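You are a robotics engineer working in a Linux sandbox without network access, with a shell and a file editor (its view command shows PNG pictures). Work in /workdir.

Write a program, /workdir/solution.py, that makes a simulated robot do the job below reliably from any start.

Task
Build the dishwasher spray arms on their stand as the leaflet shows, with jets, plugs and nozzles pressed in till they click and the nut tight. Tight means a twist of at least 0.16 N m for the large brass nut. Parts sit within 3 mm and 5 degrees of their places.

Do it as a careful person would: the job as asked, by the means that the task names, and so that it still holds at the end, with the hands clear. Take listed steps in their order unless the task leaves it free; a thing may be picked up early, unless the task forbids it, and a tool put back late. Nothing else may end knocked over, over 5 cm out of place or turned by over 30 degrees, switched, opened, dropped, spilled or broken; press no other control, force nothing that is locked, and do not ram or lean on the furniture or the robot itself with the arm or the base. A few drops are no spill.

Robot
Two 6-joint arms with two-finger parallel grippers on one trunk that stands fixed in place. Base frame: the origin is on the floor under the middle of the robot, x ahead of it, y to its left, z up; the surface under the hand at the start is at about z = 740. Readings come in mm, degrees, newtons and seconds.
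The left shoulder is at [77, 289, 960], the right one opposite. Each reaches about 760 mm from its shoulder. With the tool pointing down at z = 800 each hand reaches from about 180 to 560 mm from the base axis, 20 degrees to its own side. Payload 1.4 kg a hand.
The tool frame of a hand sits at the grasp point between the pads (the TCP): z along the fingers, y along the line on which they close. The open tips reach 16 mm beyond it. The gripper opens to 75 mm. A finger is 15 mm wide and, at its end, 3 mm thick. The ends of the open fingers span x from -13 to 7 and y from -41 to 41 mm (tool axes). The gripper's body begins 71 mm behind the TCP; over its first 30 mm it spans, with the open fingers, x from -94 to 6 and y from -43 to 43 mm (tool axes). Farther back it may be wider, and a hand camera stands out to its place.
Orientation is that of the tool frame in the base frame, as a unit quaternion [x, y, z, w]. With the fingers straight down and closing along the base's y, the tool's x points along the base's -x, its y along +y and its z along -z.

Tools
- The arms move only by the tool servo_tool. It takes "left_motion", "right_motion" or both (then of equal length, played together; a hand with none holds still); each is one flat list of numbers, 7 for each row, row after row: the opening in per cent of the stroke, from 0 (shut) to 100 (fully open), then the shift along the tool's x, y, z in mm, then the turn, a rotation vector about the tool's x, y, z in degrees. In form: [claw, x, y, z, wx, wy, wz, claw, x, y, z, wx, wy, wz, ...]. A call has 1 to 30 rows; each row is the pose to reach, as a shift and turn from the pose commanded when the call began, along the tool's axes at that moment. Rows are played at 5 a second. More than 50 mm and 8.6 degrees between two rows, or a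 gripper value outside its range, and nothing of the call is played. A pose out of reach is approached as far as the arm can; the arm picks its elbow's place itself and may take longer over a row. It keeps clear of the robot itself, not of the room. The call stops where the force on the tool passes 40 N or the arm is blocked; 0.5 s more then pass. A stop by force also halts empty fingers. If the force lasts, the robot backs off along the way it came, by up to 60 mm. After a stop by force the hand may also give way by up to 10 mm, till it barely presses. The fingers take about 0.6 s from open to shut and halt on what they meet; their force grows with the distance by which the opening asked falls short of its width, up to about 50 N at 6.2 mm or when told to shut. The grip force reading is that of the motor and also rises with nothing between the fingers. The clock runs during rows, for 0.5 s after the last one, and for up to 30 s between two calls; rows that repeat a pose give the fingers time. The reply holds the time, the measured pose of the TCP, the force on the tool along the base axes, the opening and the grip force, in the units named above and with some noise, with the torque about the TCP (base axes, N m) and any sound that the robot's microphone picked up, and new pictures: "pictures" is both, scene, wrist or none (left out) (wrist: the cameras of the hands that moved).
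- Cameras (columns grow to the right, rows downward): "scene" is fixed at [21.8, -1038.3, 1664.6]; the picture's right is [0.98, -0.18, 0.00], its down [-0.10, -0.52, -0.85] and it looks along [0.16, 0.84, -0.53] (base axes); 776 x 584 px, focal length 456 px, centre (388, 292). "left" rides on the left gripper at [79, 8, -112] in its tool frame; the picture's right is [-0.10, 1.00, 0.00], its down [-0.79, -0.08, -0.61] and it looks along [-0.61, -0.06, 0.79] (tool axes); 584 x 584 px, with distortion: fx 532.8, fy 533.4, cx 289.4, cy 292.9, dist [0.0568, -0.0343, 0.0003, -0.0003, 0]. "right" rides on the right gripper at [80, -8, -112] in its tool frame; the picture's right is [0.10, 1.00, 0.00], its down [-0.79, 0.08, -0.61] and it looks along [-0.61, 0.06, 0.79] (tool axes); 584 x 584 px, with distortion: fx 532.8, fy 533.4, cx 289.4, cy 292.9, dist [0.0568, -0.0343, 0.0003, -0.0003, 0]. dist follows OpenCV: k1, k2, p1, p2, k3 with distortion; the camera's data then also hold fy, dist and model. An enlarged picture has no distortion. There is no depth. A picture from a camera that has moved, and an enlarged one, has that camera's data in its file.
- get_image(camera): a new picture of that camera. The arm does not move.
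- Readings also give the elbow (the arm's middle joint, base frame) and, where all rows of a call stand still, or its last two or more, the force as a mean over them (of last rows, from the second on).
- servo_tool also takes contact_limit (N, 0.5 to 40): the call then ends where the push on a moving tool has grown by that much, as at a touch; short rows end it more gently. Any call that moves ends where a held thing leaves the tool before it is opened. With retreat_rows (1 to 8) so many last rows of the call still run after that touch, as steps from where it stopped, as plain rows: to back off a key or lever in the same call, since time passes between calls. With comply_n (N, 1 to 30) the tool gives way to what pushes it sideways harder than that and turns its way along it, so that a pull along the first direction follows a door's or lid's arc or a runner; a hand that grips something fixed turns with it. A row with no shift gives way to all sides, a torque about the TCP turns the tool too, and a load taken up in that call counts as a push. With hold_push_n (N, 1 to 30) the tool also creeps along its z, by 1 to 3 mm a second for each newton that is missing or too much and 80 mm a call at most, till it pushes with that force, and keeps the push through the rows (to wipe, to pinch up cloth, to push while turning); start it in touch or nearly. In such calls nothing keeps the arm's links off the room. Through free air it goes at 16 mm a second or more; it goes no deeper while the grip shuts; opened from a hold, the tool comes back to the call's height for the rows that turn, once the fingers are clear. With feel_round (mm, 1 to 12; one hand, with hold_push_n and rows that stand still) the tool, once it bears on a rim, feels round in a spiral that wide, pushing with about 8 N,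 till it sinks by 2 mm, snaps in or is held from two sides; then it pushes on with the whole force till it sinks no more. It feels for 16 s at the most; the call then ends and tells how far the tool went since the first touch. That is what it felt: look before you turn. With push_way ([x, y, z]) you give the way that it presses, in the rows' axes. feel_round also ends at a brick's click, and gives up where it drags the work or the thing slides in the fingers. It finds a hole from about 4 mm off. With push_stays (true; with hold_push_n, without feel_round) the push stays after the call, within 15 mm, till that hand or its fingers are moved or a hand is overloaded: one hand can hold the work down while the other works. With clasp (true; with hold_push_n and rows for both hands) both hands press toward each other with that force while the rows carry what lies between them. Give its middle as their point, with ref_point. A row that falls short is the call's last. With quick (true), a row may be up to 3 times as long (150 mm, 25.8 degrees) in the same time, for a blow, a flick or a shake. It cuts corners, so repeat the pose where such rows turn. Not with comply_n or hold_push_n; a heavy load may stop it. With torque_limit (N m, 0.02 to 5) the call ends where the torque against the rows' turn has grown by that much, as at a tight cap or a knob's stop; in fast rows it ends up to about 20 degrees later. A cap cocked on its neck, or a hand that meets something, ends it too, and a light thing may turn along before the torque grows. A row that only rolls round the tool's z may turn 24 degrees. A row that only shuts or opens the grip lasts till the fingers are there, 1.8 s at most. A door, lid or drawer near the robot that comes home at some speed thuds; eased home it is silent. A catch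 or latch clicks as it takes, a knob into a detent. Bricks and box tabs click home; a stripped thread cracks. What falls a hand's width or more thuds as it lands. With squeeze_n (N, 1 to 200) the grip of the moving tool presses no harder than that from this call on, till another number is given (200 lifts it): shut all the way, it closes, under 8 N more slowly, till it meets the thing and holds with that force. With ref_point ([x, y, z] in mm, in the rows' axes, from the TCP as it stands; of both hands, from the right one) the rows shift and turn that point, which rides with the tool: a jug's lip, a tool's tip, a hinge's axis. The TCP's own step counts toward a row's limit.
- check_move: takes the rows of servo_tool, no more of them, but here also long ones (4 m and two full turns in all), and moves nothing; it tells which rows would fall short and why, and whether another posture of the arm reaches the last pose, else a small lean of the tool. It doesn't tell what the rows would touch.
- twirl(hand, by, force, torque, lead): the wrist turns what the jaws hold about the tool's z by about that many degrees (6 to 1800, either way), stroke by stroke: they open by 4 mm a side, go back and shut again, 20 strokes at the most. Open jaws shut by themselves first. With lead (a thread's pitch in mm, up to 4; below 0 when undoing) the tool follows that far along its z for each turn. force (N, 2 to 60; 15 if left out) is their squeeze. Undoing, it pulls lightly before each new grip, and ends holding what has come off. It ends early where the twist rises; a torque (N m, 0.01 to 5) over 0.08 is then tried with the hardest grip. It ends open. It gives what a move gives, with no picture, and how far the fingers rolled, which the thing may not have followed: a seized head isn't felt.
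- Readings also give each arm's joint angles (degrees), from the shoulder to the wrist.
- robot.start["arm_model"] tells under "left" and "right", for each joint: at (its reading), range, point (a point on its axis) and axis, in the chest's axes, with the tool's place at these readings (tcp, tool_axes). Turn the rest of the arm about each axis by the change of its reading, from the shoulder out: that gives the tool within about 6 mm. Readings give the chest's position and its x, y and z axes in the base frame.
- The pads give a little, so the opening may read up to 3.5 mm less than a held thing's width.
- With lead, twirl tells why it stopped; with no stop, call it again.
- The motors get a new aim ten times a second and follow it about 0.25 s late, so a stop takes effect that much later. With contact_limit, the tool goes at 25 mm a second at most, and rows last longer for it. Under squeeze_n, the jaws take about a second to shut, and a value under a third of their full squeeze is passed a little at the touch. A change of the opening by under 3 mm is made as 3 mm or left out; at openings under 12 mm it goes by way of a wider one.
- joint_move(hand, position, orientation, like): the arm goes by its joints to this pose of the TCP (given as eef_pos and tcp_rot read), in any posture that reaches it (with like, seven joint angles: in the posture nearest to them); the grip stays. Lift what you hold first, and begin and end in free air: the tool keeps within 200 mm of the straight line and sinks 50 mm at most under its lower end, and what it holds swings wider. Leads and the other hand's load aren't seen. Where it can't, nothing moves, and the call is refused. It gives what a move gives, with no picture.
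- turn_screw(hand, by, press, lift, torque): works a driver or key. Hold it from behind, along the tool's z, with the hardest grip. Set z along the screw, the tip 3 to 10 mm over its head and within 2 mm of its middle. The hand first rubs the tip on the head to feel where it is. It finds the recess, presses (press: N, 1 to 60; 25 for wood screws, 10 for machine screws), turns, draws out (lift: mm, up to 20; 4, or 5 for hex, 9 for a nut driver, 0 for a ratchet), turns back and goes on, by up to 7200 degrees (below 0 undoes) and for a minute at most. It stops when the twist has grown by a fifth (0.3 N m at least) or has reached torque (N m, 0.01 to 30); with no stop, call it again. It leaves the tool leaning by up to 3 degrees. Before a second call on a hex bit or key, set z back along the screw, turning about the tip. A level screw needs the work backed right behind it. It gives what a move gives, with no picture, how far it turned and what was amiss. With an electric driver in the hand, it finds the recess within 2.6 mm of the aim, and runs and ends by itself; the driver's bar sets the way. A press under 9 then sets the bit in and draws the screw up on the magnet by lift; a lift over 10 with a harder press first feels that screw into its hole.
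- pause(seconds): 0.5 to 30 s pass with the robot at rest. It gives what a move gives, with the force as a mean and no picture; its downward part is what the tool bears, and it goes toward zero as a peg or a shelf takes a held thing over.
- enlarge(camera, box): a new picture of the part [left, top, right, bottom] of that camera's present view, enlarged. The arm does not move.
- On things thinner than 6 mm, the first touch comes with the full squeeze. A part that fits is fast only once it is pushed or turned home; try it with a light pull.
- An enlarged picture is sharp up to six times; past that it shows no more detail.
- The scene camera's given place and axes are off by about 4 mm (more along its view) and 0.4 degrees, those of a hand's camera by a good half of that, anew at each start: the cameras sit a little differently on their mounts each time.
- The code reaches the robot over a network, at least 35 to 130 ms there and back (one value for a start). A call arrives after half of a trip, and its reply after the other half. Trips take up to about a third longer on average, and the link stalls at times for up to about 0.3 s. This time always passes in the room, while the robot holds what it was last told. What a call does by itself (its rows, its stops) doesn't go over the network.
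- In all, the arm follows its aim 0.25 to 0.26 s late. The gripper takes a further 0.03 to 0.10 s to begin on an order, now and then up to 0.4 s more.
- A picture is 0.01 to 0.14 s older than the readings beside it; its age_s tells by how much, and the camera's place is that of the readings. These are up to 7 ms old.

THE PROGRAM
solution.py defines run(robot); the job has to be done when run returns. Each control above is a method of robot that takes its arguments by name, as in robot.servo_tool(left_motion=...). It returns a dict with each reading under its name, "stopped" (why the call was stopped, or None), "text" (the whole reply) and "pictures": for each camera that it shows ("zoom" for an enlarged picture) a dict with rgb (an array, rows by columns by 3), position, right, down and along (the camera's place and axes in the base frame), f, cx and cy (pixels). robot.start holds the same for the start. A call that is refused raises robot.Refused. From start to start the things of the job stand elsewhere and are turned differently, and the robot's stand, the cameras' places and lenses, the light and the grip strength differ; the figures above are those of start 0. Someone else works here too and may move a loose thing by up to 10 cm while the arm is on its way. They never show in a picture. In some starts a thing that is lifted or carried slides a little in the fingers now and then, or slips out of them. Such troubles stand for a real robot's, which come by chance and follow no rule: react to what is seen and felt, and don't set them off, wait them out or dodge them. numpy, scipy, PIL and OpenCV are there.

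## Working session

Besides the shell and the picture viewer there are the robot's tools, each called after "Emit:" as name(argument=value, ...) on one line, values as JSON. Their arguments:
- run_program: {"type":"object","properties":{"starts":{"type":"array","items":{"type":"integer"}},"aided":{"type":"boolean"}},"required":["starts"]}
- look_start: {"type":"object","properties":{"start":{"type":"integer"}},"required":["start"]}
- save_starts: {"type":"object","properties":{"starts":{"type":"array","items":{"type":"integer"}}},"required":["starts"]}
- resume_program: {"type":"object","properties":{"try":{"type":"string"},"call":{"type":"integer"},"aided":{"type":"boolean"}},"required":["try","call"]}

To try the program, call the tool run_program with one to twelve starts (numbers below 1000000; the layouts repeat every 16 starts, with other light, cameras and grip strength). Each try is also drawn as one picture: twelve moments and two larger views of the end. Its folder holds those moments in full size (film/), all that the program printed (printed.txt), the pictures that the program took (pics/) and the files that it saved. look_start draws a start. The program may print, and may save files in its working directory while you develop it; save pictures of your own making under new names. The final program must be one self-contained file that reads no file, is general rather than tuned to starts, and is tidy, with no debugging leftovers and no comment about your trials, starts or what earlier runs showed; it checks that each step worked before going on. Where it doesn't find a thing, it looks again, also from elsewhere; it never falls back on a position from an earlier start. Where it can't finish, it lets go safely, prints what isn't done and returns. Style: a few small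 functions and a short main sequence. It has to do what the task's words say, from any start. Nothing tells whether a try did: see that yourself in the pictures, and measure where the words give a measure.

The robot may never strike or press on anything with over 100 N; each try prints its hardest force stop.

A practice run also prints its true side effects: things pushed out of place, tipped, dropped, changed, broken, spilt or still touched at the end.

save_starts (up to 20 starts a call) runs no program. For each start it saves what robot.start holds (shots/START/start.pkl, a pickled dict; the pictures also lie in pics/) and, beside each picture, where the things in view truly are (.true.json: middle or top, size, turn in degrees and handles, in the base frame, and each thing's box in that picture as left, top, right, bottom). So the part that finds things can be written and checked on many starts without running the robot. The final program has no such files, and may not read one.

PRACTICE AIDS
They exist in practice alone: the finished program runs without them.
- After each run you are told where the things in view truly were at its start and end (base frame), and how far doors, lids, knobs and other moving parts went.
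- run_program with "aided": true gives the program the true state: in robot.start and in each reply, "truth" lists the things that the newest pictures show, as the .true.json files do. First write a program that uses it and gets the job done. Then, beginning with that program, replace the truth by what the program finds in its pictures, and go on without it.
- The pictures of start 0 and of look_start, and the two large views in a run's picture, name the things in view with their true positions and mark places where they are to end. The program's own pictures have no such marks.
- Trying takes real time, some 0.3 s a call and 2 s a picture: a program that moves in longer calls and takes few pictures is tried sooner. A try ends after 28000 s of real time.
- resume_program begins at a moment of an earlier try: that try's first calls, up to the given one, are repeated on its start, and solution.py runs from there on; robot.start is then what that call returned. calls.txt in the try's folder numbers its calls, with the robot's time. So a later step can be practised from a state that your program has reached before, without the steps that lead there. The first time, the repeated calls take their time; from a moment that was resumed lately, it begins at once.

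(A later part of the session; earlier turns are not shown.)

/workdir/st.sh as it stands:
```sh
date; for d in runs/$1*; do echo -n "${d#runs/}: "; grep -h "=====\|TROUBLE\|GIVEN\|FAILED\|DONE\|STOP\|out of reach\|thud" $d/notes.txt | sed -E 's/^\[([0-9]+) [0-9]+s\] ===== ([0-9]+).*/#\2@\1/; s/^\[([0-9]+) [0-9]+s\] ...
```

Emit:
run_program(starts=[92,93,94,95,96,97,98,99,100,101,102,103], aided=false)

```text
start 92: the program ran to its end; ended at 1895 s after 1125 calls; force stops 0; side effects: none; picture: runs/045_start92/film.png
truly, at the start (base frame, mm): spray arm stand middle [528.0, -74.0, 812.0], turned -21.0 degrees; white bearing ring middle [496.0, -222.0, 753.0], turned -156.0 degrees; steel wash arm middle [391.0, -29.0, 765.0], turned -90.0 degrees; orange spacer middle [595.0, -244.0, 753.0], turned -85.0 degrees; green rinse arm middle [328.0, -29.0, 762.0], turned -90.0 degrees; white bearing ring middle [321.0, -337.0, 745.0], turned -147.0 degrees; blue wash jet middle [329.0, 255.0, 748.0], turned -28.0 degrees; blue wash jet middle [590.0, 228.0, 748.0], turned -72.0 degrees; blue wash jet middle [452.0, 280.0, 756.0], turned -79.0 degrees; blue wash jet middle [407.0, 197.0, 756.0], turned 33.0 degrees; red end plug middle [480.0, 194.0, 758.0], turned 19.0 degrees; yellow rinse nozzle middle [344.0, -288.0, 747.0], turned -80.0 degrees; yellow rinse nozzle middle [459.0, -424.0, 747.0], turned -84.0 degrees; yellow rinse nozzle middle [377.0, -433.0, 747.0], turned 154.0 degrees; yellow rinse nozzle middle [334.0, -241.0, 747.0], turned -139.0 degrees; large brass nut middle [423.0, -273.0, 755.0], turned 110.0 degrees
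truly, at the end (base frame, mm): spray arm stand middle [528.0, -74.0, 812.0], turned -21.0 degrees; white bearing ring middle [528.0, -75.0, 863.0], turned -61.0 degrees; steel wash arm middle [529.0, -74.0, 801.0], turned -63.0 degrees; orange spacer middle [529.0, -74.0, 827.0], turned -139.0 degrees; green rinse arm middle [529.0, -74.0, 850.0], turned -67.0 degrees; blue wash jet middle [510.0, -37.0, 809.0], turned -157.0 degrees; blue wash jet middle [562.0, -141.0, 809.0], turned 60.0 degrees; blue wash jet middle [576.0, -169.0, 809.0], turned -8.0 degrees; red end plug middle [590.0, -196.0, 809.0], turned 133.0 degrees; yellow rinse nozzle middle [576.0, -184.0, 857.0], turned 84.0 degrees; large brass nut middle [528.0, -74.0, 875.0], turned 87.0 degrees; rinse nozzle board middle [470.0, -300.0, 750.0], turned -90.0 degrees; wash jet board middle [485.0, 277.0, 750.0], turned -86.0 degrees
Trouble: the fingers do not get round the red plug.
Trouble: the fingers do not get round the orange spacer.

start 93: the program ran to its end; ended at 1634 s after 895 calls; force stops 0; side effects: none; picture: runs/045_start93/film.png
truly, at the start (base frame, mm): spray arm stand middle [515.0, 49.0, 812.0], turned -97.0 degrees; white bearing ring middle [527.0, -425.0, 745.0], turned 48.0 degrees; steel wash arm middle [388.0, -10.0, 765.0], turned -90.0 degrees; orange spacer middle [310.0, -418.0, 755.0], turned 74.0 degrees; green rinse arm middle [325.0, -10.0, 762.0], turned -90.0 degrees; white bearing ring middle [438.0, -295.0, 753.0], turned 36.0 degrees; blue wash jet middle [431.0, 338.0, 756.0], turned 141.0 degrees; blue wash jet middle [361.0, 310.0, 748.0], turned 69.0 degrees; blue wash jet middle [450.0, 192.0, 756.0], turned -85.0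 degrees; blue wash jet middle [389.0, 358.0, 756.0], turned -43.0 degrees; blue wash jet middle [584.0, 216.0, 750.0], turned -9.0 degrees; red end plug middle [334.0, 193.0, 750.0], turned 12.0 degrees; yellow rinse nozzle middle [335.0, -356.0, 747.0], turned -63.0 degrees; yellow rinse nozzle middle [309.0, -239.0, 747.0], turned 33.0 degrees; yellow rinse nozzle middle [369.0, -435.0, 747.0], turned -46.0 degrees; large brass nut middle [334.0, -300.0, 747.0], turned -84.0 degrees
truly, at the end (base frame, mm): spray arm stand middle [515.0, 49.0, 812.0], turned -97.0 degrees; white bearing ring middle [515.0, 49.0, 863.0], turned 164.0 degrees; steel wash arm middle [516.0, 49.0, 801.0], turned -57.0 degrees; orange spacer middle [516.0, 50.0, 827.0], turned -162.0 degrees; green rinse arm middle [516.0, 50.0, 850.0], turned -54.0 degrees; white bearing ring middle [516.0, 49.0, 785.0], turned 16.0 degrees; blue wash jet middle [475.0, 111.0, 809.0], turned 5.0 degrees; blue wash jet middle [539.0, 14.0, 809.0], turned -102.0 degrees; blue wash jet middle [574.0, -39.0, 809.0], turned 152.0 degrees; blue wash jet middle [493.0, 84.0, 809.0], turned -151.0 degrees; blue wash jet middle [556.0, -13.0, 809.0], turned -100.0 degrees; red end plug middle [590.0, -65.0, 809.0], turned -137.0 degrees; red end plug middle [441.0, 163.0, 809.0], turned -83.0 degrees; yellow rinse nozzle middle [481.0, 98.0, 856.0], turned -79.0 degrees; yellow rinse nozzle middle [551.0, 1.0, 856.0], turned 159.0 degrees; yellow rinse nozzle middle [446.0, 147.0, 856.0], turned -83.0 degrees

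start 94: the program ran to its end; ended at 1853 s after 1066 calls; force stops 0; side effects: none; picture: runs/045_start94/film.png
truly, at the start (base frame, mm): spray arm stand middle [486.0, 95.0, 812.0], turned 163.0 degrees; white bearing ring middle [277.0, -364.0, 745.0], turned -8.0 degrees; steel wash arm middle [348.0, 44.0, 765.0], turned -88.0 degrees; orange spacer middle [261.0, -174.0, 755.0], turned -138.0 degrees; green rinse arm middle [285.0, 42.0, 762.0], turned -88.0 degrees; white bearing ring middle [409.0, -160.0, 753.0], turned -45.0 degrees; blue wash jet middle [284.0, 316.0, 748.0], turned 150.0 degrees; blue wash jet middle [370.0, 324.0, 756.0], turned -57.0 degrees; blue wash jet middle [426.0, 337.0, 756.0], turned -22.0 degrees; blue wash jet middle [337.0, 390.0, 756.0], turned -51.0 degrees; blue wash jet middle [334.0, 245.0, 756.0], turned 79.0 degrees; red end plug middle [537.0, 358.0, 750.0], turned -124.0 degrees; yellow rinse nozzle middle [297.0, -304.0, 747.0], turned -26.0 degrees; yellow rinse nozzle middle [528.0, -340.0, 747.0], turned -98.0 degrees; yellow rinse nozzle middle [377.0, -216.0, 755.0], turned 30.0 degrees; yellow rinse nozzle middle [426.0, -318.0, 755.0], turned 36.0 degrees
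truly, at the end (base frame, mm): spray arm stand middle [486.0, 95.0, 812.0], turned 163.0 degrees; white bearing ring middle [485.0, 95.0, 863.0], turned -35.0 degrees; steel wash arm middle [486.0, 95.0, 801.0], turned 70.0 degrees; orange spacer middle [486.0, 95.0, 827.0], turned -120.0 degrees; green rinse arm middle [486.0, 94.0, 850.0], turned 71.0 degrees; white bearing ring middle [485.0, 95.0, 785.0], turned -173.0 degrees; blue wash jet middle [522.0, 195.0, 809.0], turned -14.0 degrees; blue wash jet middle [450.0, -4.0, 810.0], turned -19.0 degrees; blue wash jet middle [511.0, 165.0, 810.0], turned -11.0 degrees; blue wash jet middle [500.0, 135.0, 809.0], turned 30.0 degrees; blue wash jet middle [461.0, 26.0, 810.0], turned -21.0 degrees; blue wash jet middle [472.0, 56.0, 809.0], turned -111.0 degrees; red end plug middle [440.0, -33.0, 809.0], turned 71.0 degrees; red end plug middle [532.0, 223.0, 809.0], turned -66.0 degrees; yellow rinse nozzle middle [506.0, 151.0, 856.0], turned -136.0 degrees; yellow rinse nozzle middle [466.0, 37.0, 856.0], turned 146.0 degrees
Trouble: the blue jet is not held properly.
Trouble: the fingers do not get round the blue jet.
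Trouble: the fingers do not get round the blue jet.

start 95: the program ran to its end; ended at 1642 s after 935 calls; force stops 0; side effects: none; picture: runs/045_start95/film.png
truly, at the start (base frame, mm): spray arm stand middle [518.0, -52.0, 812.0], turned -98.0 degrees; white bearing ring middle [333.0, -333.0, 745.0], turned 179.0 degrees; steel wash arm middle [388.0, 2.0, 765.0], turned -88.0 degrees; orange spacer middle [427.0, -430.0, 755.0], turned 133.0 degrees; green rinse arm middle [325.0, -1.0, 762.0], turned -88.0 degrees; white bearing ring middle [534.0, -448.0, 745.0], turned -89.0 degrees; blue wash jet middle [398.0, 222.0, 756.0], turned 62.0 degrees; blue wash jet middle [348.0, 227.0, 750.0], turned 148.0 degrees; red end plug middle [528.0, 382.0, 758.0], turned -116.0 degrees; red end plug middle [447.0, 377.0, 758.0], turned -86.0 degrees; yellow rinse nozzle middle [571.0, -305.0, 755.0], turned 163.0 degrees; yellow rinse nozzle middle [427.0, -262.0, 755.0], turned 138.0 degrees; yellow rinse nozzle middle [490.0, -366.0, 755.0], turned 146.0 degrees; yellow rinse nozzle middle [373.0, -426.0, 747.0], turned 114.0 degrees; large brass nut middle [307.0, -207.0, 747.0], turned 89.0 degrees; arm rest board middle [358.0, 0.0, 747.0], turned -88.0 degrees
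truly, at the end (base frame, mm): spray arm stand middle [518.0, -52.0, 812.0], turned -98.0 degrees; white bearing ring middle [517.0, -52.0, 863.0], turned 126.0 degrees; steel wash arm middle [518.0, -51.0, 801.0], turned 169.0 degrees; orange spacer middle [518.0, -52.0, 827.0], turned -127.0 degrees; green rinse arm middle [518.0, -51.0, 850.0], turned -12.0 degrees; white bearing ring middle [518.0, -52.0, 785.0], turned -73.0 degrees; blue wash jet middle [560.0, -59.0, 809.0], turned -104.0 degrees; blue wash jet middle [591.0, -66.0, 809.0], turned -156.0 degrees; red end plug middle [652.0, -77.0, 809.0], turned 115.0 degrees; yellow rinse nozzle middle [577.0, -64.0, 856.0], turned -168.0 degrees; large brass nut middle [518.0, -52.0, 875.0], turned 169.0 degrees; wash jet board middle [459.0, 286.0, 750.0], turned -87.0 degrees; rinse nozzle board middle [486.0, -288.0, 750.0], turned -97.0 degrees
Trouble: the blue jet is not where it was.

start 96: the program ran to its end; ended at 1887 s after 997 calls; force stops 0; side effects: none; picture: runs/045_start96/film.png
truly, at the start (base frame, mm): spray arm stand middle [532.0, -80.0, 812.0], turned 69.0 degrees; white bearing ring middle [462.0, -483.0, 745.0], turned -6.0 degrees; steel wash arm middle [388.0, -60.0, 765.0], turned -90.0 degrees; orange spacer middle [407.0, -417.0, 763.0], turned 139.0 degrees; green rinse arm middle [325.0, -60.0, 762.0], turned -90.0 degrees; white bearing ring middle [596.0, -492.0, 745.0], turned -46.0 degrees; blue wash jet middle [600.0, 256.0, 748.0], turned 111.0 degrees; blue wash jet middle [468.0, 311.0, 756.0], turned -156.0 degrees; blue wash jet middle [502.0, 267.0, 756.0], turned -151.0 degrees; blue wash jet middle [401.0, 307.0, 756.0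], turned -170.0 degrees; blue wash jet middle [368.0, 296.0, 748.0], turned -42.0 degrees; blue wash jet middle [566.0, 290.0, 756.0], turned -176.0 degrees; red end plug middle [433.0, 153.0, 758.0], turned -26.0 degrees; red end plug middle [332.0, 195.0, 750.0], turned 69.0 degrees; yellow rinse nozzle middle [335.0, -339.0, 747.0], turned 101.0 degrees; yellow rinse nozzle middle [359.0, -438.0, 747.0], turned 58.0 degrees
truly, at the end (base frame, mm): spray arm stand middle [532.0, -80.0, 812.0], turned 69.0 degrees; steel wash arm middle [533.0, -80.0, 801.0], turned -62.0 degrees; orange spacer middle [533.0, -80.0, 827.0], turned 152.0 degrees; green rinse arm middle [532.0, -80.0, 850.0], turned -63.0 degrees; white bearing ring middle [532.0, -80.0, 863.0], turned 27.0 degrees; blue wash jet middle [513.0, -43.0, 809.0], turned -2.0 degrees; blue wash jet middle [483.0, 14.0, 809.0], turned -170.0 degrees; blue wash jet middle [568.0, -145.0, 809.0], turned 43.0 degrees; blue wash jet middle [583.0, -174.0, 809.0], turned 42.0 degrees; blue wash jet middle [498.0, -15.0, 810.0], turned 174.0 degrees; blue wash jet middle [553.0, -117.0, 809.0], turned 70.0 degrees; red end plug middle [597.0, -200.0, 809.0], turned 80.0 degrees; red end plug middle [469.0, 40.0, 809.0], turned -101.0 degrees; yellow rinse nozzle middle [505.0, -27.0, 856.0], turned -127.0 degrees; yellow rinse nozzle middle [478.0, 27.0, 856.0], turned -36.0 degrees; large brass nut middle [532.0, -80.0, 875.0], turned -130.0 degrees

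start 97: the program ran to its end; ended at 2097 s after 1180 calls; force stops 0; side effects: none; picture: runs/045_start97/film.png
truly, at the start (base frame, mm): spray arm stand middle [594.0, 60.0, 812.0], turned -97.0 degrees; white bearing ring middle [518.0, -261.0, 753.0], turned -9.0 degrees; steel wash arm middle [443.0, -1.0, 765.0], turned -97.0 degrees; orange spacer middle [459.0, -322.0, 763.0], turned 72.0 degrees; green rinse arm middle [381.0, 7.0, 762.0], turned -97.0 degrees; white bearing ring middle [378.0, -243.0, 745.0], turned 173.0 degrees; blue wash jet middle [558.0, 352.0, 756.0], turned -51.0 degrees; blue wash jet middle [612.0, 371.0, 756.0], turned -157.0 degrees; blue wash jet middle [648.0, 173.0, 748.0], turned 134.0 degrees; blue wash jet middle [409.0, 291.0, 748.0], turned 121.0 degrees; blue wash jet middle [452.0, 356.0, 756.0], turned -33.0 degrees; blue wash jet middle [416.0, 231.0, 748.0], turned -90.0 degrees; red end plug middle [663.0, 267.0, 750.0], turned -77.0 degrees; red end plug middle [518.0, 377.0, 758.0], turned 45.0 degrees; yellow rinse nozzle middle [412.0, -419.0, 747.0], turned 120.0 degrees; yellow rinse nozzle middle [647.0, -288.0, 747.0], turned 55.0 degrees
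truly, at the end (base frame, mm): spray arm stand middle [594.0, 60.0, 812.0], turned -97.0 degrees; white bearing ring middle [594.0, 60.0, 863.0], turned 60.0 degrees; steel wash arm middle [595.0, 60.0, 801.0], turned -36.0 degrees; orange spacer middle [595.0, 60.0, 827.0], turned 156.0 degrees; green rinse arm middle [594.0, 60.0, 850.0], turned 143.0 degrees; white bearing ring middle [594.0, 60.0, 785.0], turned -171.0 degrees; blue wash jet middle [655.0, 17.0, 810.0], turned -172.0 degrees; blue wash jet middle [629.0, 36.0, 810.0], turned -51.0 degrees; blue wash jet middle [535.0, 103.0, 809.0], turned 8.0 degrees; blue wash jet middle [681.0, -2.0, 810.0], turned 141.0 degrees; blue wash jet middle [509.0, 122.0, 809.0], turned -134.0 degrees; blue wash jet middle [561.0, 85.0, 809.0], turned -119.0 degrees; red end plug middle [484.0, 139.0, 809.0], turned -47.0 degrees; red end plug middle [705.0, -19.0, 809.0], turned -65.0 degrees; yellow rinse nozzle middle [546.0, 96.0, 856.0], turned -128.0 degrees; yellow rinse nozzle middle [642.0, 24.0, 856.0], turned -129.0 degrees
Trouble: the fingers missed the blue jet.
Trouble: the place of the yellow nozzle is out of reach.
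Trouble: the nut is not on the spindle.
Trouble: the nut is not on the spindle.
Trouble: the brass nut is not where it was.

start 98: the program ran to its end; ended at 1973 s after 1037 calls; force stops 0; side effects: none; picture: runs/045_start98/film.png
truly, at the start (base frame, mm): spray arm stand middle [590.0, -3.0, 812.0], turned -66.0 degrees; white bearing ring middle [524.0, -176.0, 753.0], turned -70.0 degrees; steel wash arm middle [443.0, 25.0, 765.0], turned -92.0 degrees; orange spacer middle [520.0, -244.0, 763.0], turned -179.0 degrees; green rinse arm middle [354.0, 37.0, 756.0], turned 87.0 degrees; white bearing ring middle [366.0, -206.0, 745.0], turned -31.0 degrees; blue wash jet middle [520.0, 380.0, 756.0], turned 21.0 degrees; blue wash jet middle [545.0, 425.0, 756.0], turned -7.0 degrees; blue wash jet middle [457.0, 245.0, 756.0], turned -38.0 degrees; blue wash jet middle [379.0, 316.0, 748.0], turned -125.0 degrees; blue wash jet middle [621.0, 329.0, 748.0], turned -16.0 degrees; blue wash jet middle [445.0, 389.0, 756.0], turned -23.0 degrees; red end plug middle [614.0, 265.0, 750.0], turned -73.0 degrees; red end plug middle [405.0, 382.0, 758.0], turned -2.0 degrees; yellow rinse nozzle middle [612.0, -401.0, 747.0], turned -47.0 degrees; yellow rinse nozzle middle [553.0, -364.0, 750.0], turned -101.0 degrees
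truly, at the end (base frame, mm): spray arm stand middle [581.0, -5.0, 812.0], turned -71.0 degrees; white bearing ring middle [580.0, -5.0, 863.0], turned -138.0 degrees; steel wash arm middle [581.0, -5.0, 801.0], turned 123.0 degrees; orange spacer middle [581.0, -5.0, 827.0], turned -89.0 degrees; green rinse arm middle [580.0, -5.0, 850.0], turned 120.0 degrees; white bearing ring middle [581.0, -4.0, 785.0], turned -11.0 degrees; blue wash jet middle [558.0, 30.0, 809.0], turned -27.0 degrees; blue wash jet middle [523.0, 84.0, 809.0], turned 105.0 degrees; blue wash jet middle [540.0, 57.0, 809.0], turned -117.0 degrees; blue wash jet middle [604.0, -40.0, 809.0], turned -137.0 degrees; red end plug middle [506.0, 109.0, 809.0], turned 124.0 degrees; yellow rinse nozzle middle [520.0, 99.0, 856.0], turned -147.0 degrees; large brass nut middle [581.0, -5.0, 876.0], turned 133.0 degrees; arm rest board middle [414.0, 26.0, 747.0], turned -93.0 degrees; spray arm leaflet middle [812.0, 147.0, 873.0], turned -90.0 degrees; rinse nozzle board middle [520.0, -250.0, 750.0], turned -90.0 degrees
Trouble: the spindle is not where it was.
Trouble: the yellow nozzle is not where it was.

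start 99: the program ran to its end; ended at 2324 s after 1363 calls; force stops 0; side effects: sa jet2 on the floor; picture: runs/045_start99/film.png
truly, at the start (base frame, mm): spray arm stand middle [590.0, 118.0, 812.0], turned -79.0 degrees; steel wash arm middle [448.0, 128.0, 765.0], turned -93.0 degrees; orange spacer middle [451.0, -286.0, 753.0], turned 12.0 degrees; green rinse arm middle [385.0, 131.0, 762.0], turned -93.0 degrees; blue wash jet middle [501.0, 514.0, 756.0], turned 135.0 degrees; blue wash jet middle [416.0, 486.0, 748.0], turned 75.0 degrees; blue wash jet middle [567.0, 562.0, 748.0], turned -7.0 degrees; blue wash jet middle [494.0, 381.0, 756.0], turned 135.0 degrees; blue wash jet middle [392.0, 411.0, 748.0], turned -72.0 degrees; red end plug middle [460.0, 455.0, 761.0], turned -90.0 degrees; red end plug middle [565.0, 344.0, 759.0], turned 170.0 degrees; yellow rinse nozzle middle [372.0, -201.0, 747.0], turned -109.0 degrees; yellow rinse nozzle middle [631.0, -160.0, 747.0], turned 44.0 degrees; yellow rinse nozzle middle [384.0, -168.0, 747.0], turned -132.0 degrees; yellow rinse nozzle middle [523.0, -125.0, 755.0], turned -110.0 degrees; large brass nut middle [506.0, -191.0, 755.0], turned -146.0 degrees
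truly, at the end (base frame, mm): spray arm stand middle [590.0, 118.0, 812.0], turned -79.0 degrees; white bearing ring middle [518.0, -59.0, 753.0], turned 151.0 degrees; steel wash arm middle [591.0, 117.0, 801.0], turned -45.0 degrees; orange spacer middle [451.0, -286.0, 753.0], turned 12.0 degrees; green rinse arm middle [385.0, 131.0, 762.0], turned -93.0 degrees; white bearing ring middle [590.0, 117.0, 785.0], turned 3.0 degrees; blue wash jet middle [643.0, 65.0, 809.0], turned -148.0 degrees; blue wash jet middle [665.0, 42.0, 809.0], turned -69.0 degrees; blue wash jet middle [538.0, 170.0, 809.0], turned -33.0 degrees; blue wash jet middle [516.0, 193.0, 810.0], turned -102.0 degrees; blue wash jet middle [561.0, 147.0, 809.0], turned -61.0 degrees; red end plug middle [686.0, 21.0, 809.0], turned -14.0 degrees; red end plug middle [495.0, 214.0, 809.0], turned -17.0 degrees; yellow rinse nozzle middle [372.0, -201.0, 747.0], turned -109.0 degrees; yellow rinse nozzle middle [523.0, -125.0, 755.0], turned -110.0 degrees; large brass nut middle [506.0, -191.0, 755.0], turned -146.0 degrees
truly, parts that move: brown carton left wall turns from 90 (shut) to 0 (open) degrees: 2 at the start, 2 to 2 on the way, 2 at the end; brown carton back wall turns from 90 (shut) to 0 (open) degrees: 178 at the start, 178 to 178 on the way, 178 at the end; brown carton left bottom flap turns from 90 (shut) to 0 (open) degrees: 0 at the start, 0 to 0 on the way, 0 at the end; brown carton back bottom flap turns from 90 (shut) to 0 (open) degrees: 0 at the start, 0 to 0 on the way, 0 at the end; brown carton front bottom flap turns from 90 (shut) to 0 (open) degrees: 0 at the start, 0 to 0 on the way, 0 at the end
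Trouble: the blue jet is not where it was.
Trouble: no blue jet was found.
Trouble: no blue jet was found.
Trouble: no blue jet was found.
Trouble: no blue jet was found.
Trouble: no blue jet was found.
Trouble: no blue jet was found.
Trouble: no blue jet was found.
Trouble: no blue jet was found.

start 100: the program ran to its end; ended at 1611 s after 893 calls; force stops 0; side effects: none; picture: runs/045_start100/film.png
truly, at the start (base frame, mm): spray arm stand middle [526.0, -27.0, 812.0], turned 171.0 degrees; white bearing ring middle [397.0, -292.0, 753.0], turned 12.0 degrees; steel wash arm middle [386.0, -49.0, 765.0], turned -94.0 degrees; orange spacer middle [320.0, -266.0, 755.0], turned -1.0 degrees; green rinse arm middle [322.0, -67.0, 762.0], turned -98.0 degrees; white bearing ring middle [511.0, -441.0, 752.0], turned -8.0 degrees; blue wash jet middle [382.0, 301.0, 756.0], turned -147.0 degrees; blue wash jet middle [555.0, 323.0, 756.0], turned -145.0 degrees; blue wash jet middle [633.0, 282.0, 748.0], turned 45.0 degrees; red end plug middle [356.0, 144.0, 750.0], turned 84.0 degrees; red end plug middle [393.0, 172.0, 758.0], turned 176.0 degrees; yellow rinse nozzle middle [475.0, -397.0, 755.0], turned 121.0 degrees; yellow rinse nozzle middle [438.0, -352.0, 755.0], turned 73.0 degrees; yellow rinse nozzle middle [351.0, -381.0, 747.0], turned -48.0 degrees; yellow rinse nozzle middle [416.0, -487.0, 747.0], turned -160.0 degrees; large brass nut middle [340.0, -444.0, 747.0], turned -113.0 degrees
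truly, at the end (base frame, mm): spray arm stand middle [526.0, -27.0, 812.0], turned 171.0 degrees; white bearing ring middle [525.0, -27.0, 863.0], turned -38.0 degrees; steel wash arm middle [526.0, -26.0, 801.0], turned -17.0 degrees; orange spacer middle [526.0, -27.0, 827.0], turned 101.0 degrees; green rinse arm middle [526.0, -27.0, 850.0], turned -15.0 degrees; white bearing ring middle [526.0, -27.0, 785.0], turned 145.0 degrees; blue wash jet middle [486.0, -14.0, 809.0], turned 103.0 degrees; blue wash jet middle [597.0, -48.0, 809.0], turned -133.0 degrees; blue wash jet middle [628.0, -57.0, 809.0], turned 71.0 degrees; blue wash jet middle [425.0, 4.0, 809.0], turned 57.0 degrees; blue wash jet middle [567.0, -38.0, 809.0], turned -107.0 degrees; blue wash jet middle [455.0, -5.0, 809.0], turned 76.0 degrees; red end plug middle [657.0, -65.0, 809.0], turned -137.0 degrees; yellow rinse nozzle middle [468.0, -11.0, 856.0], turned -8.0 degrees; large brass nut middle [526.0, -27.0, 875.0], turned -108.0 degrees; rinse nozzle board middle [492.0, -338.0, 750.0], turned -89.0 degrees

start 101: the program ran to its end; ended at 1670 s after 908 calls; force stops 0; side effects: none; picture: runs/045_start101/film.png
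truly, at the start (base frame, mm): spray arm stand middle [490.0, 1.0, 812.0], turned -71.0 degrees; white bearing ring middle [340.0, -219.0, 753.0], turned 126.0 degrees; steel wash arm middle [338.0, -12.0, 765.0], turned -88.0 degrees; orange spacer middle [502.0, -427.0, 755.0], turned -15.0 degrees; green rinse arm middle [275.0, -14.0, 762.0], turned -88.0 degrees; white bearing ring middle [524.0, -331.0, 753.0], turned 110.0 degrees; blue wash jet middle [497.0, 365.0, 756.0], turned -54.0 degrees; blue wash jet middle [453.0, 241.0, 756.0], turned 169.0 degrees; blue wash jet middle [347.0, 232.0, 756.0], turned -92.0 degrees; blue wash jet middle [379.0, 371.0, 756.0], turned 38.0 degrees; red end plug middle [513.0, 285.0, 758.0], turned -147.0 degrees; red end plug middle [426.0, 428.0, 750.0], turned 131.0 degrees; yellow rinse nozzle middle [362.0, -293.0, 755.0], turned 51.0 degrees; yellow rinse nozzle middle [281.0, -283.0, 747.0], turned 86.0 degrees; yellow rinse nozzle middle [398.0, -331.0, 755.0], turned -63.0 degrees; yellow rinse nozzle middle [540.0, -275.0, 747.0], turned -70.0 degrees
truly, at the end (base frame, mm): spray arm stand middle [490.0, 1.0, 812.0], turned -71.0 degrees; white bearing ring middle [489.0, 1.0, 785.0], turned 84.0 degrees; steel wash arm middle [489.0, 2.0, 801.0], turned -6.0 degrees; orange spacer middle [490.0, 2.0, 827.0], turned 72.0 degrees; green rinse arm middle [490.0, 1.0, 850.0], turned -6.0 degrees; white bearing ring middle [490.0, 1.0, 863.0], turned 134.0 degrees; blue wash jet middle [595.0, -9.0, 809.0], turned -60.0 degrees; blue wash jet middle [531.0, -3.0, 809.0], turned -170.0 degrees; blue wash jet middle [448.0, 6.0, 810.0], turned 41.0 degrees; blue wash jet middle [384.0, 13.0, 810.0],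 turned 39.0 degrees; blue wash jet middle [563.0, -6.0, 809.0], turned 83.0 degrees; red end plug middle [625.0, -12.0, 809.0], turned -100.0 degrees; red end plug middle [354.0, 16.0, 809.0], turned -138.0 degrees; yellow rinse nozzle middle [610.0, -12.0, 856.0], turned -124.0 degrees; yellow rinse nozzle middle [550.0, -5.0, 856.0], turned -166.0 degrees; large brass nut middle [490.0, 1.0, 875.0], turned 148.0 degrees
Trouble: the blue jet is not where it was.

start 102: the program ran to its end; ended at 1819 s after 1006 calls; force stops 0; side effects: none; picture: runs/045_start102/film.png
truly, at the start (base frame, mm): spray arm stand middle [456.0, 159.0, 812.0], turned -91.0 degrees; white bearing ring middle [277.0, -279.0, 745.0], turned 45.0 degrees; steel wash arm middle [338.0, 140.0, 765.0], turned -90.0 degrees; orange spacer middle [268.0, -64.0, 755.0], turned 169.0 degrees; green rinse arm middle [275.0, 140.0, 762.0], turned -90.0 degrees; white bearing ring middle [364.0, -132.0, 753.0], turned -76.0 degrees; blue wash jet middle [358.0, 347.0, 756.0], turned -1.0 degrees; blue wash jet middle [376.0, 454.0, 756.0], turned 9.0 degrees; blue wash jet middle [409.0, 342.0, 756.0], turned -10.0 degrees; blue wash jet middle [324.0, 512.0, 756.0], turned 1.0 degrees; blue wash jet middle [269.0, 398.0, 748.0], turned 39.0 degrees; blue wash jet middle [521.0, 417.0, 750.0], turned 14.0 degrees; red end plug middle [491.0, 518.0, 758.0], turned -20.0 degrees; red end plug middle [510.0, 375.0, 758.0], turned -52.0 degrees; yellow rinse nozzle middle [537.0, -231.0, 747.0], turned 117.0 degrees; yellow rinse nozzle middle [537.0, -179.0, 747.0], turned -165.0 degrees
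truly, at the end (base frame, mm): spray arm stand middle [456.0, 159.0, 812.0], turned -91.0 degrees; white bearing ring middle [456.0, 160.0, 785.0], turned 71.0 degrees; steel wash arm middle [456.0, 160.0, 801.0], turned -56.0 degrees; orange spacer middle [456.0, 160.0, 827.0], turned -138.0 degrees; green rinse arm middle [457.0, 159.0, 850.0], turned -57.0 degrees; white bearing ring middle [455.0, 160.0, 863.0], turned -72.0 degrees; blue wash jet middle [432.0, 195.0, 809.0], turned -149.0 degrees; blue wash jet middle [480.0, 125.0, 809.0], turned -130.0 degrees; blue wash jet middle [396.0, 248.0, 810.0], turned -113.0 degrees; blue wash jet middle [414.0, 221.0, 810.0], turned -103.0 degrees; blue wash jet middle [516.0, 72.0, 809.0], turned 84.0 degrees; blue wash jet middle [498.0, 99.0, 809.0], turned -85.0 degrees; red end plug middle [380.0, 273.0, 809.0], turned -80.0 degrees; red end plug middle [532.0, 48.0, 809.0], turned -102.0 degrees; yellow rinse nozzle middle [522.0, 59.0, 856.0], turned 174.0 degrees; yellow rinse nozzle middle [424.0, 210.0, 856.0], turned 32.0 degrees
Trouble: the green rinse arm is not where it was.

start 103: the program ran to its end; ended at 1806 s after 1028 calls; force stops 0; side effects: none; picture: runs/045_start103/film.png
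truly, at the start (base frame, mm): spray arm stand middle [484.0, -54.0, 812.0], turned -163.0 degrees; white bearing ring middle [495.0, -423.0, 745.0], turned 110.0 degrees; steel wash arm middle [338.0, -10.0, 765.0], turned -90.0 degrees; orange spacer middle [268.0, -318.0, 755.0], turned -150.0 degrees; green rinse arm middle [275.0, -10.0, 762.0], turned -90.0 degrees; white bearing ring middle [367.0, -217.0, 753.0], turned 29.0 degrees; blue wash jet middle [297.0, 287.0, 750.0], turned 179.0 degrees; blue wash jet middle [384.0, 201.0, 756.0], turned 168.0 degrees; blue wash jet middle [584.0, 408.0, 748.0], turned -163.0 degrees; blue wash jet middle [439.0, 194.0, 756.0], turned -175.0 degrees; blue wash jet middle [440.0, 336.0, 756.0], turned -13.0 degrees; blue wash jet middle [378.0, 331.0, 756.0], turned 162.0 degrees; red end plug middle [334.0, 211.0, 758.0], turned -162.0 degrees; red end plug middle [548.0, 239.0, 750.0], turned -26.0 degrees; yellow rinse nozzle middle [288.0, -242.0, 747.0], turned -120.0 degrees; yellow rinse nozzle middle [392.0, -451.0, 747.0], turned 144.0 degrees
truly, at the end (base frame, mm): spray arm stand middle [484.0, -54.0, 812.0], turned -163.0 degrees; white bearing ring middle [484.0, -54.0, 863.0], turned -105.0 degrees; steel wash arm middle [484.0, -55.0, 801.0], turned -64.0 degrees; orange spacer middle [485.0, -54.0, 827.0], turned 144.0 degrees; green rinse arm middle [484.0, -53.0, 850.0], turned -64.0 degrees; white bearing ring middle [484.0, -54.0, 785.0], turned 85.0 degrees; blue wash jet middle [438.0, 41.0, 809.0], turned -156.0 degrees; blue wash jet middle [503.0, -92.0, 809.0], turned 32.0 degrees; blue wash jet middle [452.0, 12.0, 809.0], turned -92.0 degrees; blue wash jet middle [466.0,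 -17.0, 809.0], turned -3.0 degrees; red end plug middle [544.0, -177.0, 809.0], turned -79.0 degrees; red end plug middle [425.0, 68.0, 809.0], turned -62.0 degrees; yellow rinse nozzle middle [510.0, -107.0, 856.0], turned 13.0 degrees; yellow rinse nozzle middle [431.0, 54.0, 856.0], turned -84.0 degrees; yellow rinse nozzle middle [458.0, 1.0, 856.0], turned -124.0 degrees; large brass nut middle [484.0, -54.0, 876.0], turned 23.0 degrees
```

```bash
cd /workdir && bash st.sh 045; for s in 92 93 94 95 96 97 98 100 101 102 103; do echo "== $s"; grep -h "line up\|TRUTH.*arm" runs/045_start$s/notes.txt | tail -2 | cut -c1-100; grep -h "stroke [0-9]\|STOP\| nut \[" runs/045_start$s/notes.txt | tail -7 | cut -c1-100; done
```

```text
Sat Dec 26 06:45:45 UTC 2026
045_start100: #0@0 #1@30 #2@76 #3@76 #4@99 #5@119 #6@152 #7@190 #8@220 #9@272 #10@336 #11@380 #12@415 #13@455 #14@479 #15@499 #16@532 #17@569 #18@648 #19@701 #20@708 #21@731 #22@774 @877 STOP r torque grew by the amount asked; the com @884 STOP r torque grew by the amount asked; the com #23@889 @893 DONE [893 3773s] DO
045_start101: #0@0 #1@30 #2@77 #3@77 #4@106 #5@129 #6@165 #7@203 @205 !blue jet is not where it was  #8@252 #9@307 #10@353 #11@406 #12@449 #13@511 #14@538 #15@562 #16@603 #17@641 #18@683 #19@749 #20@751 #21@773 #22@804 @893 STOP r torque grew by the amount asked; the com @899 STOP r torque grew by the amount asked; the com #23@904 @908 DONE [908 3797s] DO
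045_start102: #0@0 #1@30 #2@80 #3@80 #4@110 #5@131 #6@182 #7@215 #8@245 #9@293 #10@343 #11@391 #12@423 #13@463 #14@486 #15@509 #16@551 #17@615 #18@691 @757 STOP r arm was blocked (hand on something outsi @758 STOP r arm was blocked (hand on something outsi @773 STOP r arm was blocked (hand on something outsi @774 STOP r arm was blocked (hand on something outsi @789 STOP r arm was blocked (hand on something outsi @790 STOP r arm was blocked (hand on something outsi @795 !green rinse arm is not where it was  #19@834 #20@842 #21@866 #22@901 @990 STOP l torque grew by the amount asked; the com @997 STOP l torque grew by the amount asked; the com #23@1002 @1006 DONE [1006 3995s] D
045_start103: #0@0 #1@30 #2@81 #3@81 #4@111 #5@133 #6@176 #7@232 #8@279 #9@334 #10@381 #11@433 #12@467 #13@535 #14@567 #15@590 #16@625 #17@675 #18@752 #19@877 #20@883 #21@903 #22@928 @1010 STOP r torque grew by the amount asked; the co @1019 STOP r torque grew by the amount asked; the co #23@1024 @1028 DONE [1028 3963s] D
045_start92: #0@0 #1@30 #2@77 #3@77 #4@106 #5@127 #6@176 #7@229 #8@305 #9@371 #10@434 #11@490 @504 !fingers do not get round the red plug  #12@543 #13@604 @635 !fingers do not get round the orange spacer  #14@668 #15@687 #16@748 #17@790 #18@909 #19@967 #20@973 #21@994 #22@1020 @1107 STOP r torque grew by the amount asked; the co @1116 STOP r torque grew by the amount asked; the co #23@1121 @1125 DONE [1125 3926s] D
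045_start93: #0@0 #1@30 #2@74 #3@74 #4@96 #5@124 #6@154 #7@188 #8@217 #9@252 #10@302 #11@360 #12@392 #13@464 #14@487 #15@506 #16@541 #17@599 #18@675 #19@733 #20@740 #21@763 #22@787 @877 STOP l torque grew by the amount asked; the com @886 STOP l torque grew by the amount asked; the com #23@891 @895 DONE [895 3746s] DO
045_start94: #0@0 #1@30 #2@78 #3@78 #4@101 #5@123 #6@158 #7@188 #8@227 @235 !blue jet is not held properly  #9@268 @283 !fingers do not get round the blue jet  @297 !fingers do not get round the blue jet  #10@373 #11@449 #12@483 #13@568 #14@593 #15@614 #16@649 #17@747 #18@847 #19@902 #20@908 #21@932 #22@961 @1048 STOP l torque grew by the amount asked; the co @1057 STOP l torque grew by the amount asked; the co #23@1062 @1066 DONE [1066 3916s] D
045_start95: #0@0 #1@30 #2@73 #3@73 #4@102 #5@132 #6@167 #7@209 #8@252 @260 !blue jet is not where it was  #9@325 #10@369 #11@423 #12@459 #13@505 #14@529 #15@552 #16@585 #17@645 #18@698 #19@776 #20@782 #21@803 #22@827 @919 STOP r torque grew by the amount asked; the com @926 STOP r torque grew by the amount asked; the com #23@931 @935 DONE [935 3606s] DO
045_start96: #0@0 #1@30 #2@76 #3@76 #4@105 #5@131 #6@177 #7@229 #8@275 #9@330 #10@372 #11@430 #12@459 #13@499 #14@523 #15@540 #16@580 #17@708 #18@763 #19@836 #20@842 #21@865 #22@890 @979 STOP r torque grew by the amount asked; the com @988 STOP r torque grew by the amount asked; the com #23@993 @997 DONE [997 4175s] DO
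045_start97: #0@0 #1@30 #2@79 #3@79 #4@98 #5@124 #6@183 @197 !fingers missed the blue jet  #7@245 #8@299 #9@379 #10@432 #11@490 #12@525 #13@585 #14@612 #15@632 #16@704 #17@752 @757 !place of the yellow nozzle is out of reach  #18@835 #19@947 #20@953 #21@979 @1004 TEXT heard: thud #22@1005 @1008 !nut is not on the spindle  @1012 !nut is not on the spindle  @1019 !brass nut is not where it was  @1179 FAILED llow 
045_start98: #0@0 #1@30 #2@79 #3@94 #4@123 @135 !spindle is not where it was  #5@152 #6@193 #7@222 #8@264 #9@309 #10@355 #11@417 #12@445 #13@486 #14@506 #15@544 #16@594 @596 !yellow nozzle is not where it was  #17@690 #18@754 #19@828 #20@834 #21@859 #22@886 @1036 FAILED llow 
045_start99: #0@0 #1@30 #2@77 #3@77 #4@100 #5@121 @124 !blue jet is not where it was  @125 TEXT heard: thud #6@195 #7@245 #8@290 #9@348 #10@393 @497 TROUBLE no blue jet was found  @606 TROUBLE no blue jet was found  @714 TROUBLE no blue jet was found  @820 TROUBLE no blue jet was found  @927 TROUBLE no blue jet was found  @1036 TROUBLE no blue jet was found  @1145 TROUBLE no blue jet was found  @1256 TROUBLE no blue jet was found  @1256 GIVEN UP jet 6 #11@1257 #12@1292 #13@1357 @1362 FAILED )]) 
== 92
[973 3299s] line up 2.36
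[1124 3922s] line up 3.38
[1105 3877s] nut [531.68 -71.54 874.82] 0.07 0.75 0.84 []
[1107 3895s] STOP stopped in row 17 (right hand): the torque grew by the amount asked; the commanded
[1107 3895s] stroke 18 0.07 1 29.2 [0.08, 0.0, -0.08] snap
[1111 3900s] nut [529.88 -71.67 875.63] 0.08 0.66 0.8 []
[1116 3909s] STOP stopped in row 5 (right hand): the torque grew by the amount asked; the commanded 
[1116 3909s] stroke 19 0.08 2 29.6 [0.05, -0.05, -0.08] snap
[1120 3914s] nut [529.71 -71.55 875.66] 0.06 0.69 0.76 []
== 93
[740 2871s] line up -2.41
[894 3742s] line up -2.3
[874 3692s] nut [517.88  49.23 877.06] 0.04 0.71 0.7 []
[877 3712s] STOP stopped in row 18 (left hand): the torque grew by the amount asked; the commanded p
[877 3712s] stroke 18 0.04 1 29.4 [0.02, -0.02, 0.01] snap
[881 3717s] nut [516.72  50.34 875.46] -0.46 0.71 0.75 []
[886 3727s] STOP stopped in row 7 (left hand): the torque grew by the amount asked; the commanded po
[886 3727s] stroke 19 -0.46 2 29.7 [0.01, 0.01, -0.02] snap
[890 3732s] nut [516.81  50.42 875.09] -0.55 0.72 0.74 []
== 94
[908 3270s] line up -0.64
[1065 3912s] line up -0.53
[1046 3869s] nut [486.87  93.49 877.1 ] -0.23 0.73 0.78 []
[1048 3886s] STOP stopped in row 17 (left hand): the torque grew by the amount asked; the commanded 
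[1048 3886s] stroke 18 -0.23 1 29.6 [0.1, 0.01, -0.03] snap
[1052 3891s] nut [487.    94.23 877.33] -0.24 0.77 0.76 []
[1057 3900s] STOP stopped in row 4 (left hand): the torque grew by the amount asked; the commanded p
[1057 3900s] stroke 19 -0.24 2 29.2 [0.04, 0.07, -0.16] snap
[1061 3904s] nut [487.29  94.18 877.43] -0.22 0.76 0.77 []
== 95
[782 2692s] line up 1.13
[934 3601s] line up 1.13
[916 3554s] nut [521.01 -52.13 876.16] 0.31 0.79 0.8 []
[919 3572s] STOP stopped in row 19 (right hand): the torque grew by the amount asked; the commanded 
[919 3572s] stroke 18 0.31 1 29.4 [0.06, 0.02, -0.07] snap
[923 3577s] nut [519.55 -51.91 875.01] -0.14 0.73 0.82 []
[926 3586s] STOP stopped in row 8 (right hand): the torque grew by the amount asked; the commanded p
[926 3586s] stroke 19 -0.14 2 29.4 [0.01, 0.01, -0.04] snap
[930 3592s] nut [519.22 -52.01 875.02] -0.18 0.73 0.79 []
== 96
[842 3487s] line up 1.2
[996 4171s] line up 1.41
[977 4124s] nut [535.35 -78.09 874.57] 0.1 0.77 0.77 []
[979 4145s] STOP stopped in row 16 (right hand): the torque grew by the amount asked; the commanded 
[979 4145s] stroke 18 0.1 1 29.2 [0.08, -0.05, -0.14] snap
[983 4150s] nut [533.89 -78.02 875.03] -0.29 0.76 0.79 []
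[988 4159s] STOP stopped in row 3 (right hand): the torque grew by the amount asked; the commanded p
[988 4159s] stroke 19 -0.29 2 29.2 [0.07, 0.02, -0.11] snap
[992 4163s] nut [533.51 -77.54 875.04] -0.2 0.77 0.8 []
== 97
[949 3529s] line up 16.99
[953 3545s] line up 1.02
[1160 4136s] stroke 17 3.79 0 30.7 [-0.03, -0.02, 0.15] snap
[1163 4141s] nut [595.09  59.42 879.74] 3.91 0.74 0.59 []
[1165 4151s] stroke 18 3.63 0 29.1 [-0.03, 0.18, 0.14] snap
[1169 4165s] stroke 19 3.35 0 30.4 [-0.01, 0.09, 0.13] snap
[1173 4179s] stroke 20 3.08 0 31.2 [-0.07, 0.08, 0.12] snap
[1176 4185s] nut [595.83  58.81 879.41] 3.0 0.7 0.62 []
[1178 4197s] stroke 21 2.72 0 30.7 [-0.01, 0.0, 0.13] snap
== 98
[830 3451s] line up -51.14
[834 3484s] line up 2.14
[1015 4085s] stroke 26 1.07 0 30.4 [-0.02, 0.14, 0.15] snap
[1018 4091s] nut [584.27  -6.92 875.46] 1.2 0.77 0.64 []
[1021 4117s] stroke 27 0.92 0 31.4 [0.04, 0.18, 0.15] snap
[1025 4144s] stroke 28 0.64 0 30.4 [-0.05, 0.03, 0.11] snap
[1029 4169s] stroke 29 0.37 0 29.1 [-0.04, 0.22, 0.12] snap
[1032 4175s] nut [583.87  -6.86 874.39] 0.24 0.83 0.7 []
[1035 4194s] stroke 30 -0.04 0 32.3 [0.0, -0.06, 0.09] snap
== 100
[708 2827s] line up -1.89
[892 3769s] line up -2.0
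[873 3716s] stroke 21 0.44 0 31.1 [-0.03, 0.0, 0.14] snap
[877 3740s] STOP stopped in row 17 (right hand): the torque grew by the amount asked; the commanded 
[877 3740s] stroke 22 0.44 1 29.2 [0.04, -0.02, 0.05] snap
[881 3746s] nut [526.4  -27.95 875.27] -0.21 0.71 0.81 []
[884 3754s] STOP stopped in row 3 (right hand): the torque grew by the amount asked; the commanded p
[884 3754s] stroke 23 -0.21 2 29.2 [0.02, -0.07, -0.09] snap
[888 3759s] nut [526.84 -28.42 875.25] -0.07 0.72 0.83 []
== 101
[751 2998s] line up 0.25
[907 3793s] line up 0.33
[890 3741s] nut [493.13   1.57 875.37] 0.44 0.73 0.83 []
[893 3765s] STOP stopped in row 23 (right hand): the torque grew by the amount asked; the commanded 
[893 3765s] stroke 18 0.44 1 29.2 [0.02, 0.01, 0.04] snap
[897 3773s] nut [491.45   0.71 874.99] 0.21 0.68 0.83 []
[899 3779s] STOP stopped in row 5 (right hand): the torque grew by the amount asked; the commanded p
[899 3779s] stroke 19 0.21 2 29.6 [-0.02, 0.02, 0.0] snap
[903 3784s] nut [491.46   0.78 875.1 ] 0.12 0.68 0.81 []
== 102
[842 3342s] line up 1.38
[1005 3992s] line up 1.35
[987 3936s] nut [457.45 158.65 876.51] -0.16 0.66 0.76 []
[990 3959s] STOP stopped in row 21 (left hand): the torque grew by the amount asked; the commanded p
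[990 3959s] stroke 18 -0.16 1 29.4 [-0.05, -0.05, -0.02] snap
[994 3966s] nut [457.87 159.6  875.82] -0.34 0.73 0.74 []
[997 3976s] STOP stopped in row 8 (left hand): the torque grew by the amount asked; the commanded po
[997 3976s] stroke 19 -0.34 2 29.2 [0.01, -0.06, -0.07] snap
[1001 3983s] nut [457.81 159.58 875.92] -0.37 0.73 0.76 []
== 103
[883 3359s] line up -0.03
[1027 3959s] line up -0.01
[1006 3918s] stroke 16 0.25 0 29.0 [-0.02, 0.22, 0.11] snap
[1010 3931s] STOP stopped in row 5 (right hand): the torque grew by the amount asked; the commanded 
[1010 3931s] stroke 17 0.25 1 29.5 [-0.02, 0.1, 0.02] snap
[1014 3936s] nut [484.4  -55.88 876.61] 0.51 0.67 0.76 []
[1019 3945s] STOP stopped in row 9 (right hand): the torque grew by the amount asked; the commanded 
[1019 3945s] stroke 18 0.51 2 29.3 [0.07, -0.04, -0.09] snap
[1023 3950s] nut [484.19 -55.72 876.33] 0.51 0.67 0.76 []
```

```bash
cd /workdir && awk -F'[][ ]' '$2>=100 && $2<=135' runs/045_start99/notes.txt | cut -c1-200; grep -h "identify blue\|anchor blue\|locate" runs/045_start99/notes.txt | head -24 | cut -c1-140; cat q42.py | head -30
```

```text
[100 365s] seated [-1.77  0.93  0.07] [-0.01 -0.    1.  ] 0.52
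[100 365s] TRUTH
[100 365s] CHECKPOINT 04 call 100
[100 365s] ===== 4 the wash arm cpu 51
[100 366s] direct steel wash arm [449.03 127.19 765.62] 0.11 left
[102 371s] refit steel wash arm [448.86 126.72 766.06] [-0.17 -0.46  0.44] [0.17 1.24 0.17] 0.61
[109 378s] placed left 0.44 [-1.26  0.13 -0.24]
[110 380s] gripped left 0.44 39.5 [-1.24  0.1  -0.23]
[112 385s] load steel wash arm [ 1.14 -0.05  7.95] [-0.11 -0.05  0.09] [-0.54 -0.03  0.32] 0.66 1 39.5
[112 385s] setting left 0.09
[112 385s] held 34.98 [-0.29 -0.05 -0.1 ]
[114 393s] load steel wash arm [ 1.28 -0.    7.66] [ 0.14  0.05 -0.29] [-0.13  0.02  0.1 ] 0.75 1 39.5
[114 393s] spindle [590.95 117.45 740.06] [-0.73 -0.3   0.24] 0.7 load [-20.16 -25.22 164.33] [-0.29 -0.21]
[117 400s] entered [0.42 0.03 2.58] [0.1, -0.2, 0.5]
[118 405s] down [ 0.06  0.22 64.19] [0.2, -0.8, 1.3]
[121 411s] seated [-0.27  0.2  -0.34] [ 0.01 -0.01  1.  ] 0.51
[121 411s] TRUTH
[121 411s] CHECKPOINT 05 call 121
[121 411s] ===== 5 jet 1 cpu 55
[121 411s] holes [7.   0.4  7.   0.37 7.   0.27]
[121 411s] direct blue jet [566.11 556.79 748.03] 1.21 left
[124 418s] refit blue jet [570.91 558.4  750.19] [4.8  1.61 2.16] [-1.9   0.24 -0.66] 0.05
[124 418s] TROUBLE the blue jet is not where it was 
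[125 421s] TEXT heard: thud
[126 424s] find stand 0.57 [ 1.7  -0.33 -0.01]
[126 424s] angle steel wash arm 140.04 [-1.35  0.41 -0.67] 0.75
[126 424s] colours [] []
[126 424s] holes [7.   0.4  7.   0.38 7.   0.28]
[126 424s] direct blue jet [490.34 377.41 755.99] 1.45 left
[128 429s] refit blue jet [490.22 376.57 757.13] [-0.13 -0.84  1.14] [ 0.36 -0.42  0.13] 0.72
[135 434s] placed left 0.75 [0.7  0.04 0.53]
[64 265s] identify blue jet [397.46 411.02 750.9 ] [ 0.95  0.3  -0.01] 0.72
[67 272s] identify blue jet [504.23 516.86 756.35] [ 0.7   0.71 -0.01] 0.75
[68 275s] identify blue jet [414.31 481.08 752.25] [-0.27 -0.96  0.  ] 0.76
[72 287s] identify blue jet [566.05 558.02 747.55] [-0.13 -0.99 -0.01] 0.57
[73 291s] identify blue jet [490.03 377.08 757.51] [-0.71 -0.7   0.  ] 0.69
[74 294s] identify blue jet [516.22 343.33 756.26] [ 0.93  0.36 -0.01] 0.72
[77 306s] locate stand [591.68 117.76 739.83] 0.5
[77 307s] locate green rinse arm [385.99 130.73 761.97] 0.73
[77 308s] locate steel wash arm [449.03 127.19 765.62] 0.69
[77 309s] locate jet board [519.01 429.24 739.99] 0.57
[77 311s] locate nozzle board [ 516.39 -153.33  739.57] 0.5
[77 311s] anchor blue jet [397.54 412.74 748.03] -2.88 [-0.57  0.   -0.  ] 0.53
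[77 311s] anchor blue jet [504.84 517.31 756.  ] -0.36 [0.5  0.31 0.  ] 0.89
[77 311s] anchor blue jet [413.67 482.8  747.99] -4.25 [-0.83  0.49  0.  ] 0.64
[77 311s] anchor blue jet [566.11 556.79 748.03] 0.48 [ 0.31 -0.66 -0.  ] 0.95
[77 311s] anchor blue jet [490.34 377.41 755.99] -1.52 [-0.04 -0.49 -0.  ] 0.86
[77 311s] anchor blue jet [516.39 342.94 756.01] -0.25 [ 0.09 -0.49 -0.  ] 0.65
[209 604s] identify blue jet [448.29  92.57 758.33] [-0.01  1.    0.01] 0.6
[261 737s] identify blue jet [434.03  82.   757.85] [-0.99 -0.16  0.01] 0.64
[316 906s] identify blue jet [447.79 273.52 757.44] [-0.86 -0.52  0.  ] 0.67
[365 1033s] identify blue jet [470.37 502.73 757.47] [-0.87  0.5   0.01] 0.77
[365 1033s] anchor blue jet [469.84 503.34 756.  ] -1.48 [-1.08 -0.25 -0.  ] 0.7
import sys,glob,pickle,cv2,numpy as np
ims=[]
for a in sys.argv[3:]:
    s,c=a.split(':'); d=glob.glob('runs/%s'%(s if '_' in s else '044_start'+s))[0]
    f=[f for f in sorted(glob.glob(d+'/views/*.jpg')) if pickle.load(open(f[:-4]+'.pkl','rb'))['call']==int(c)][-1]
    im=cv2.resize(cv2.imread(f),(int(sys.argv[2]),)*2,interpolation=cv2.INTER_AREA); cv2.putText(im,s,(5,45),0,0.6,(0,0,255),2); ims.append(im)
c=int(sys.argv[1])
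while len(ims)%c: ims.append(ims[0]*0)
cv2.imwrite('v/m.png',np.vstack([np.hstack(ims[i:i+c]) for i in range(0,len(ims),c)]))
```

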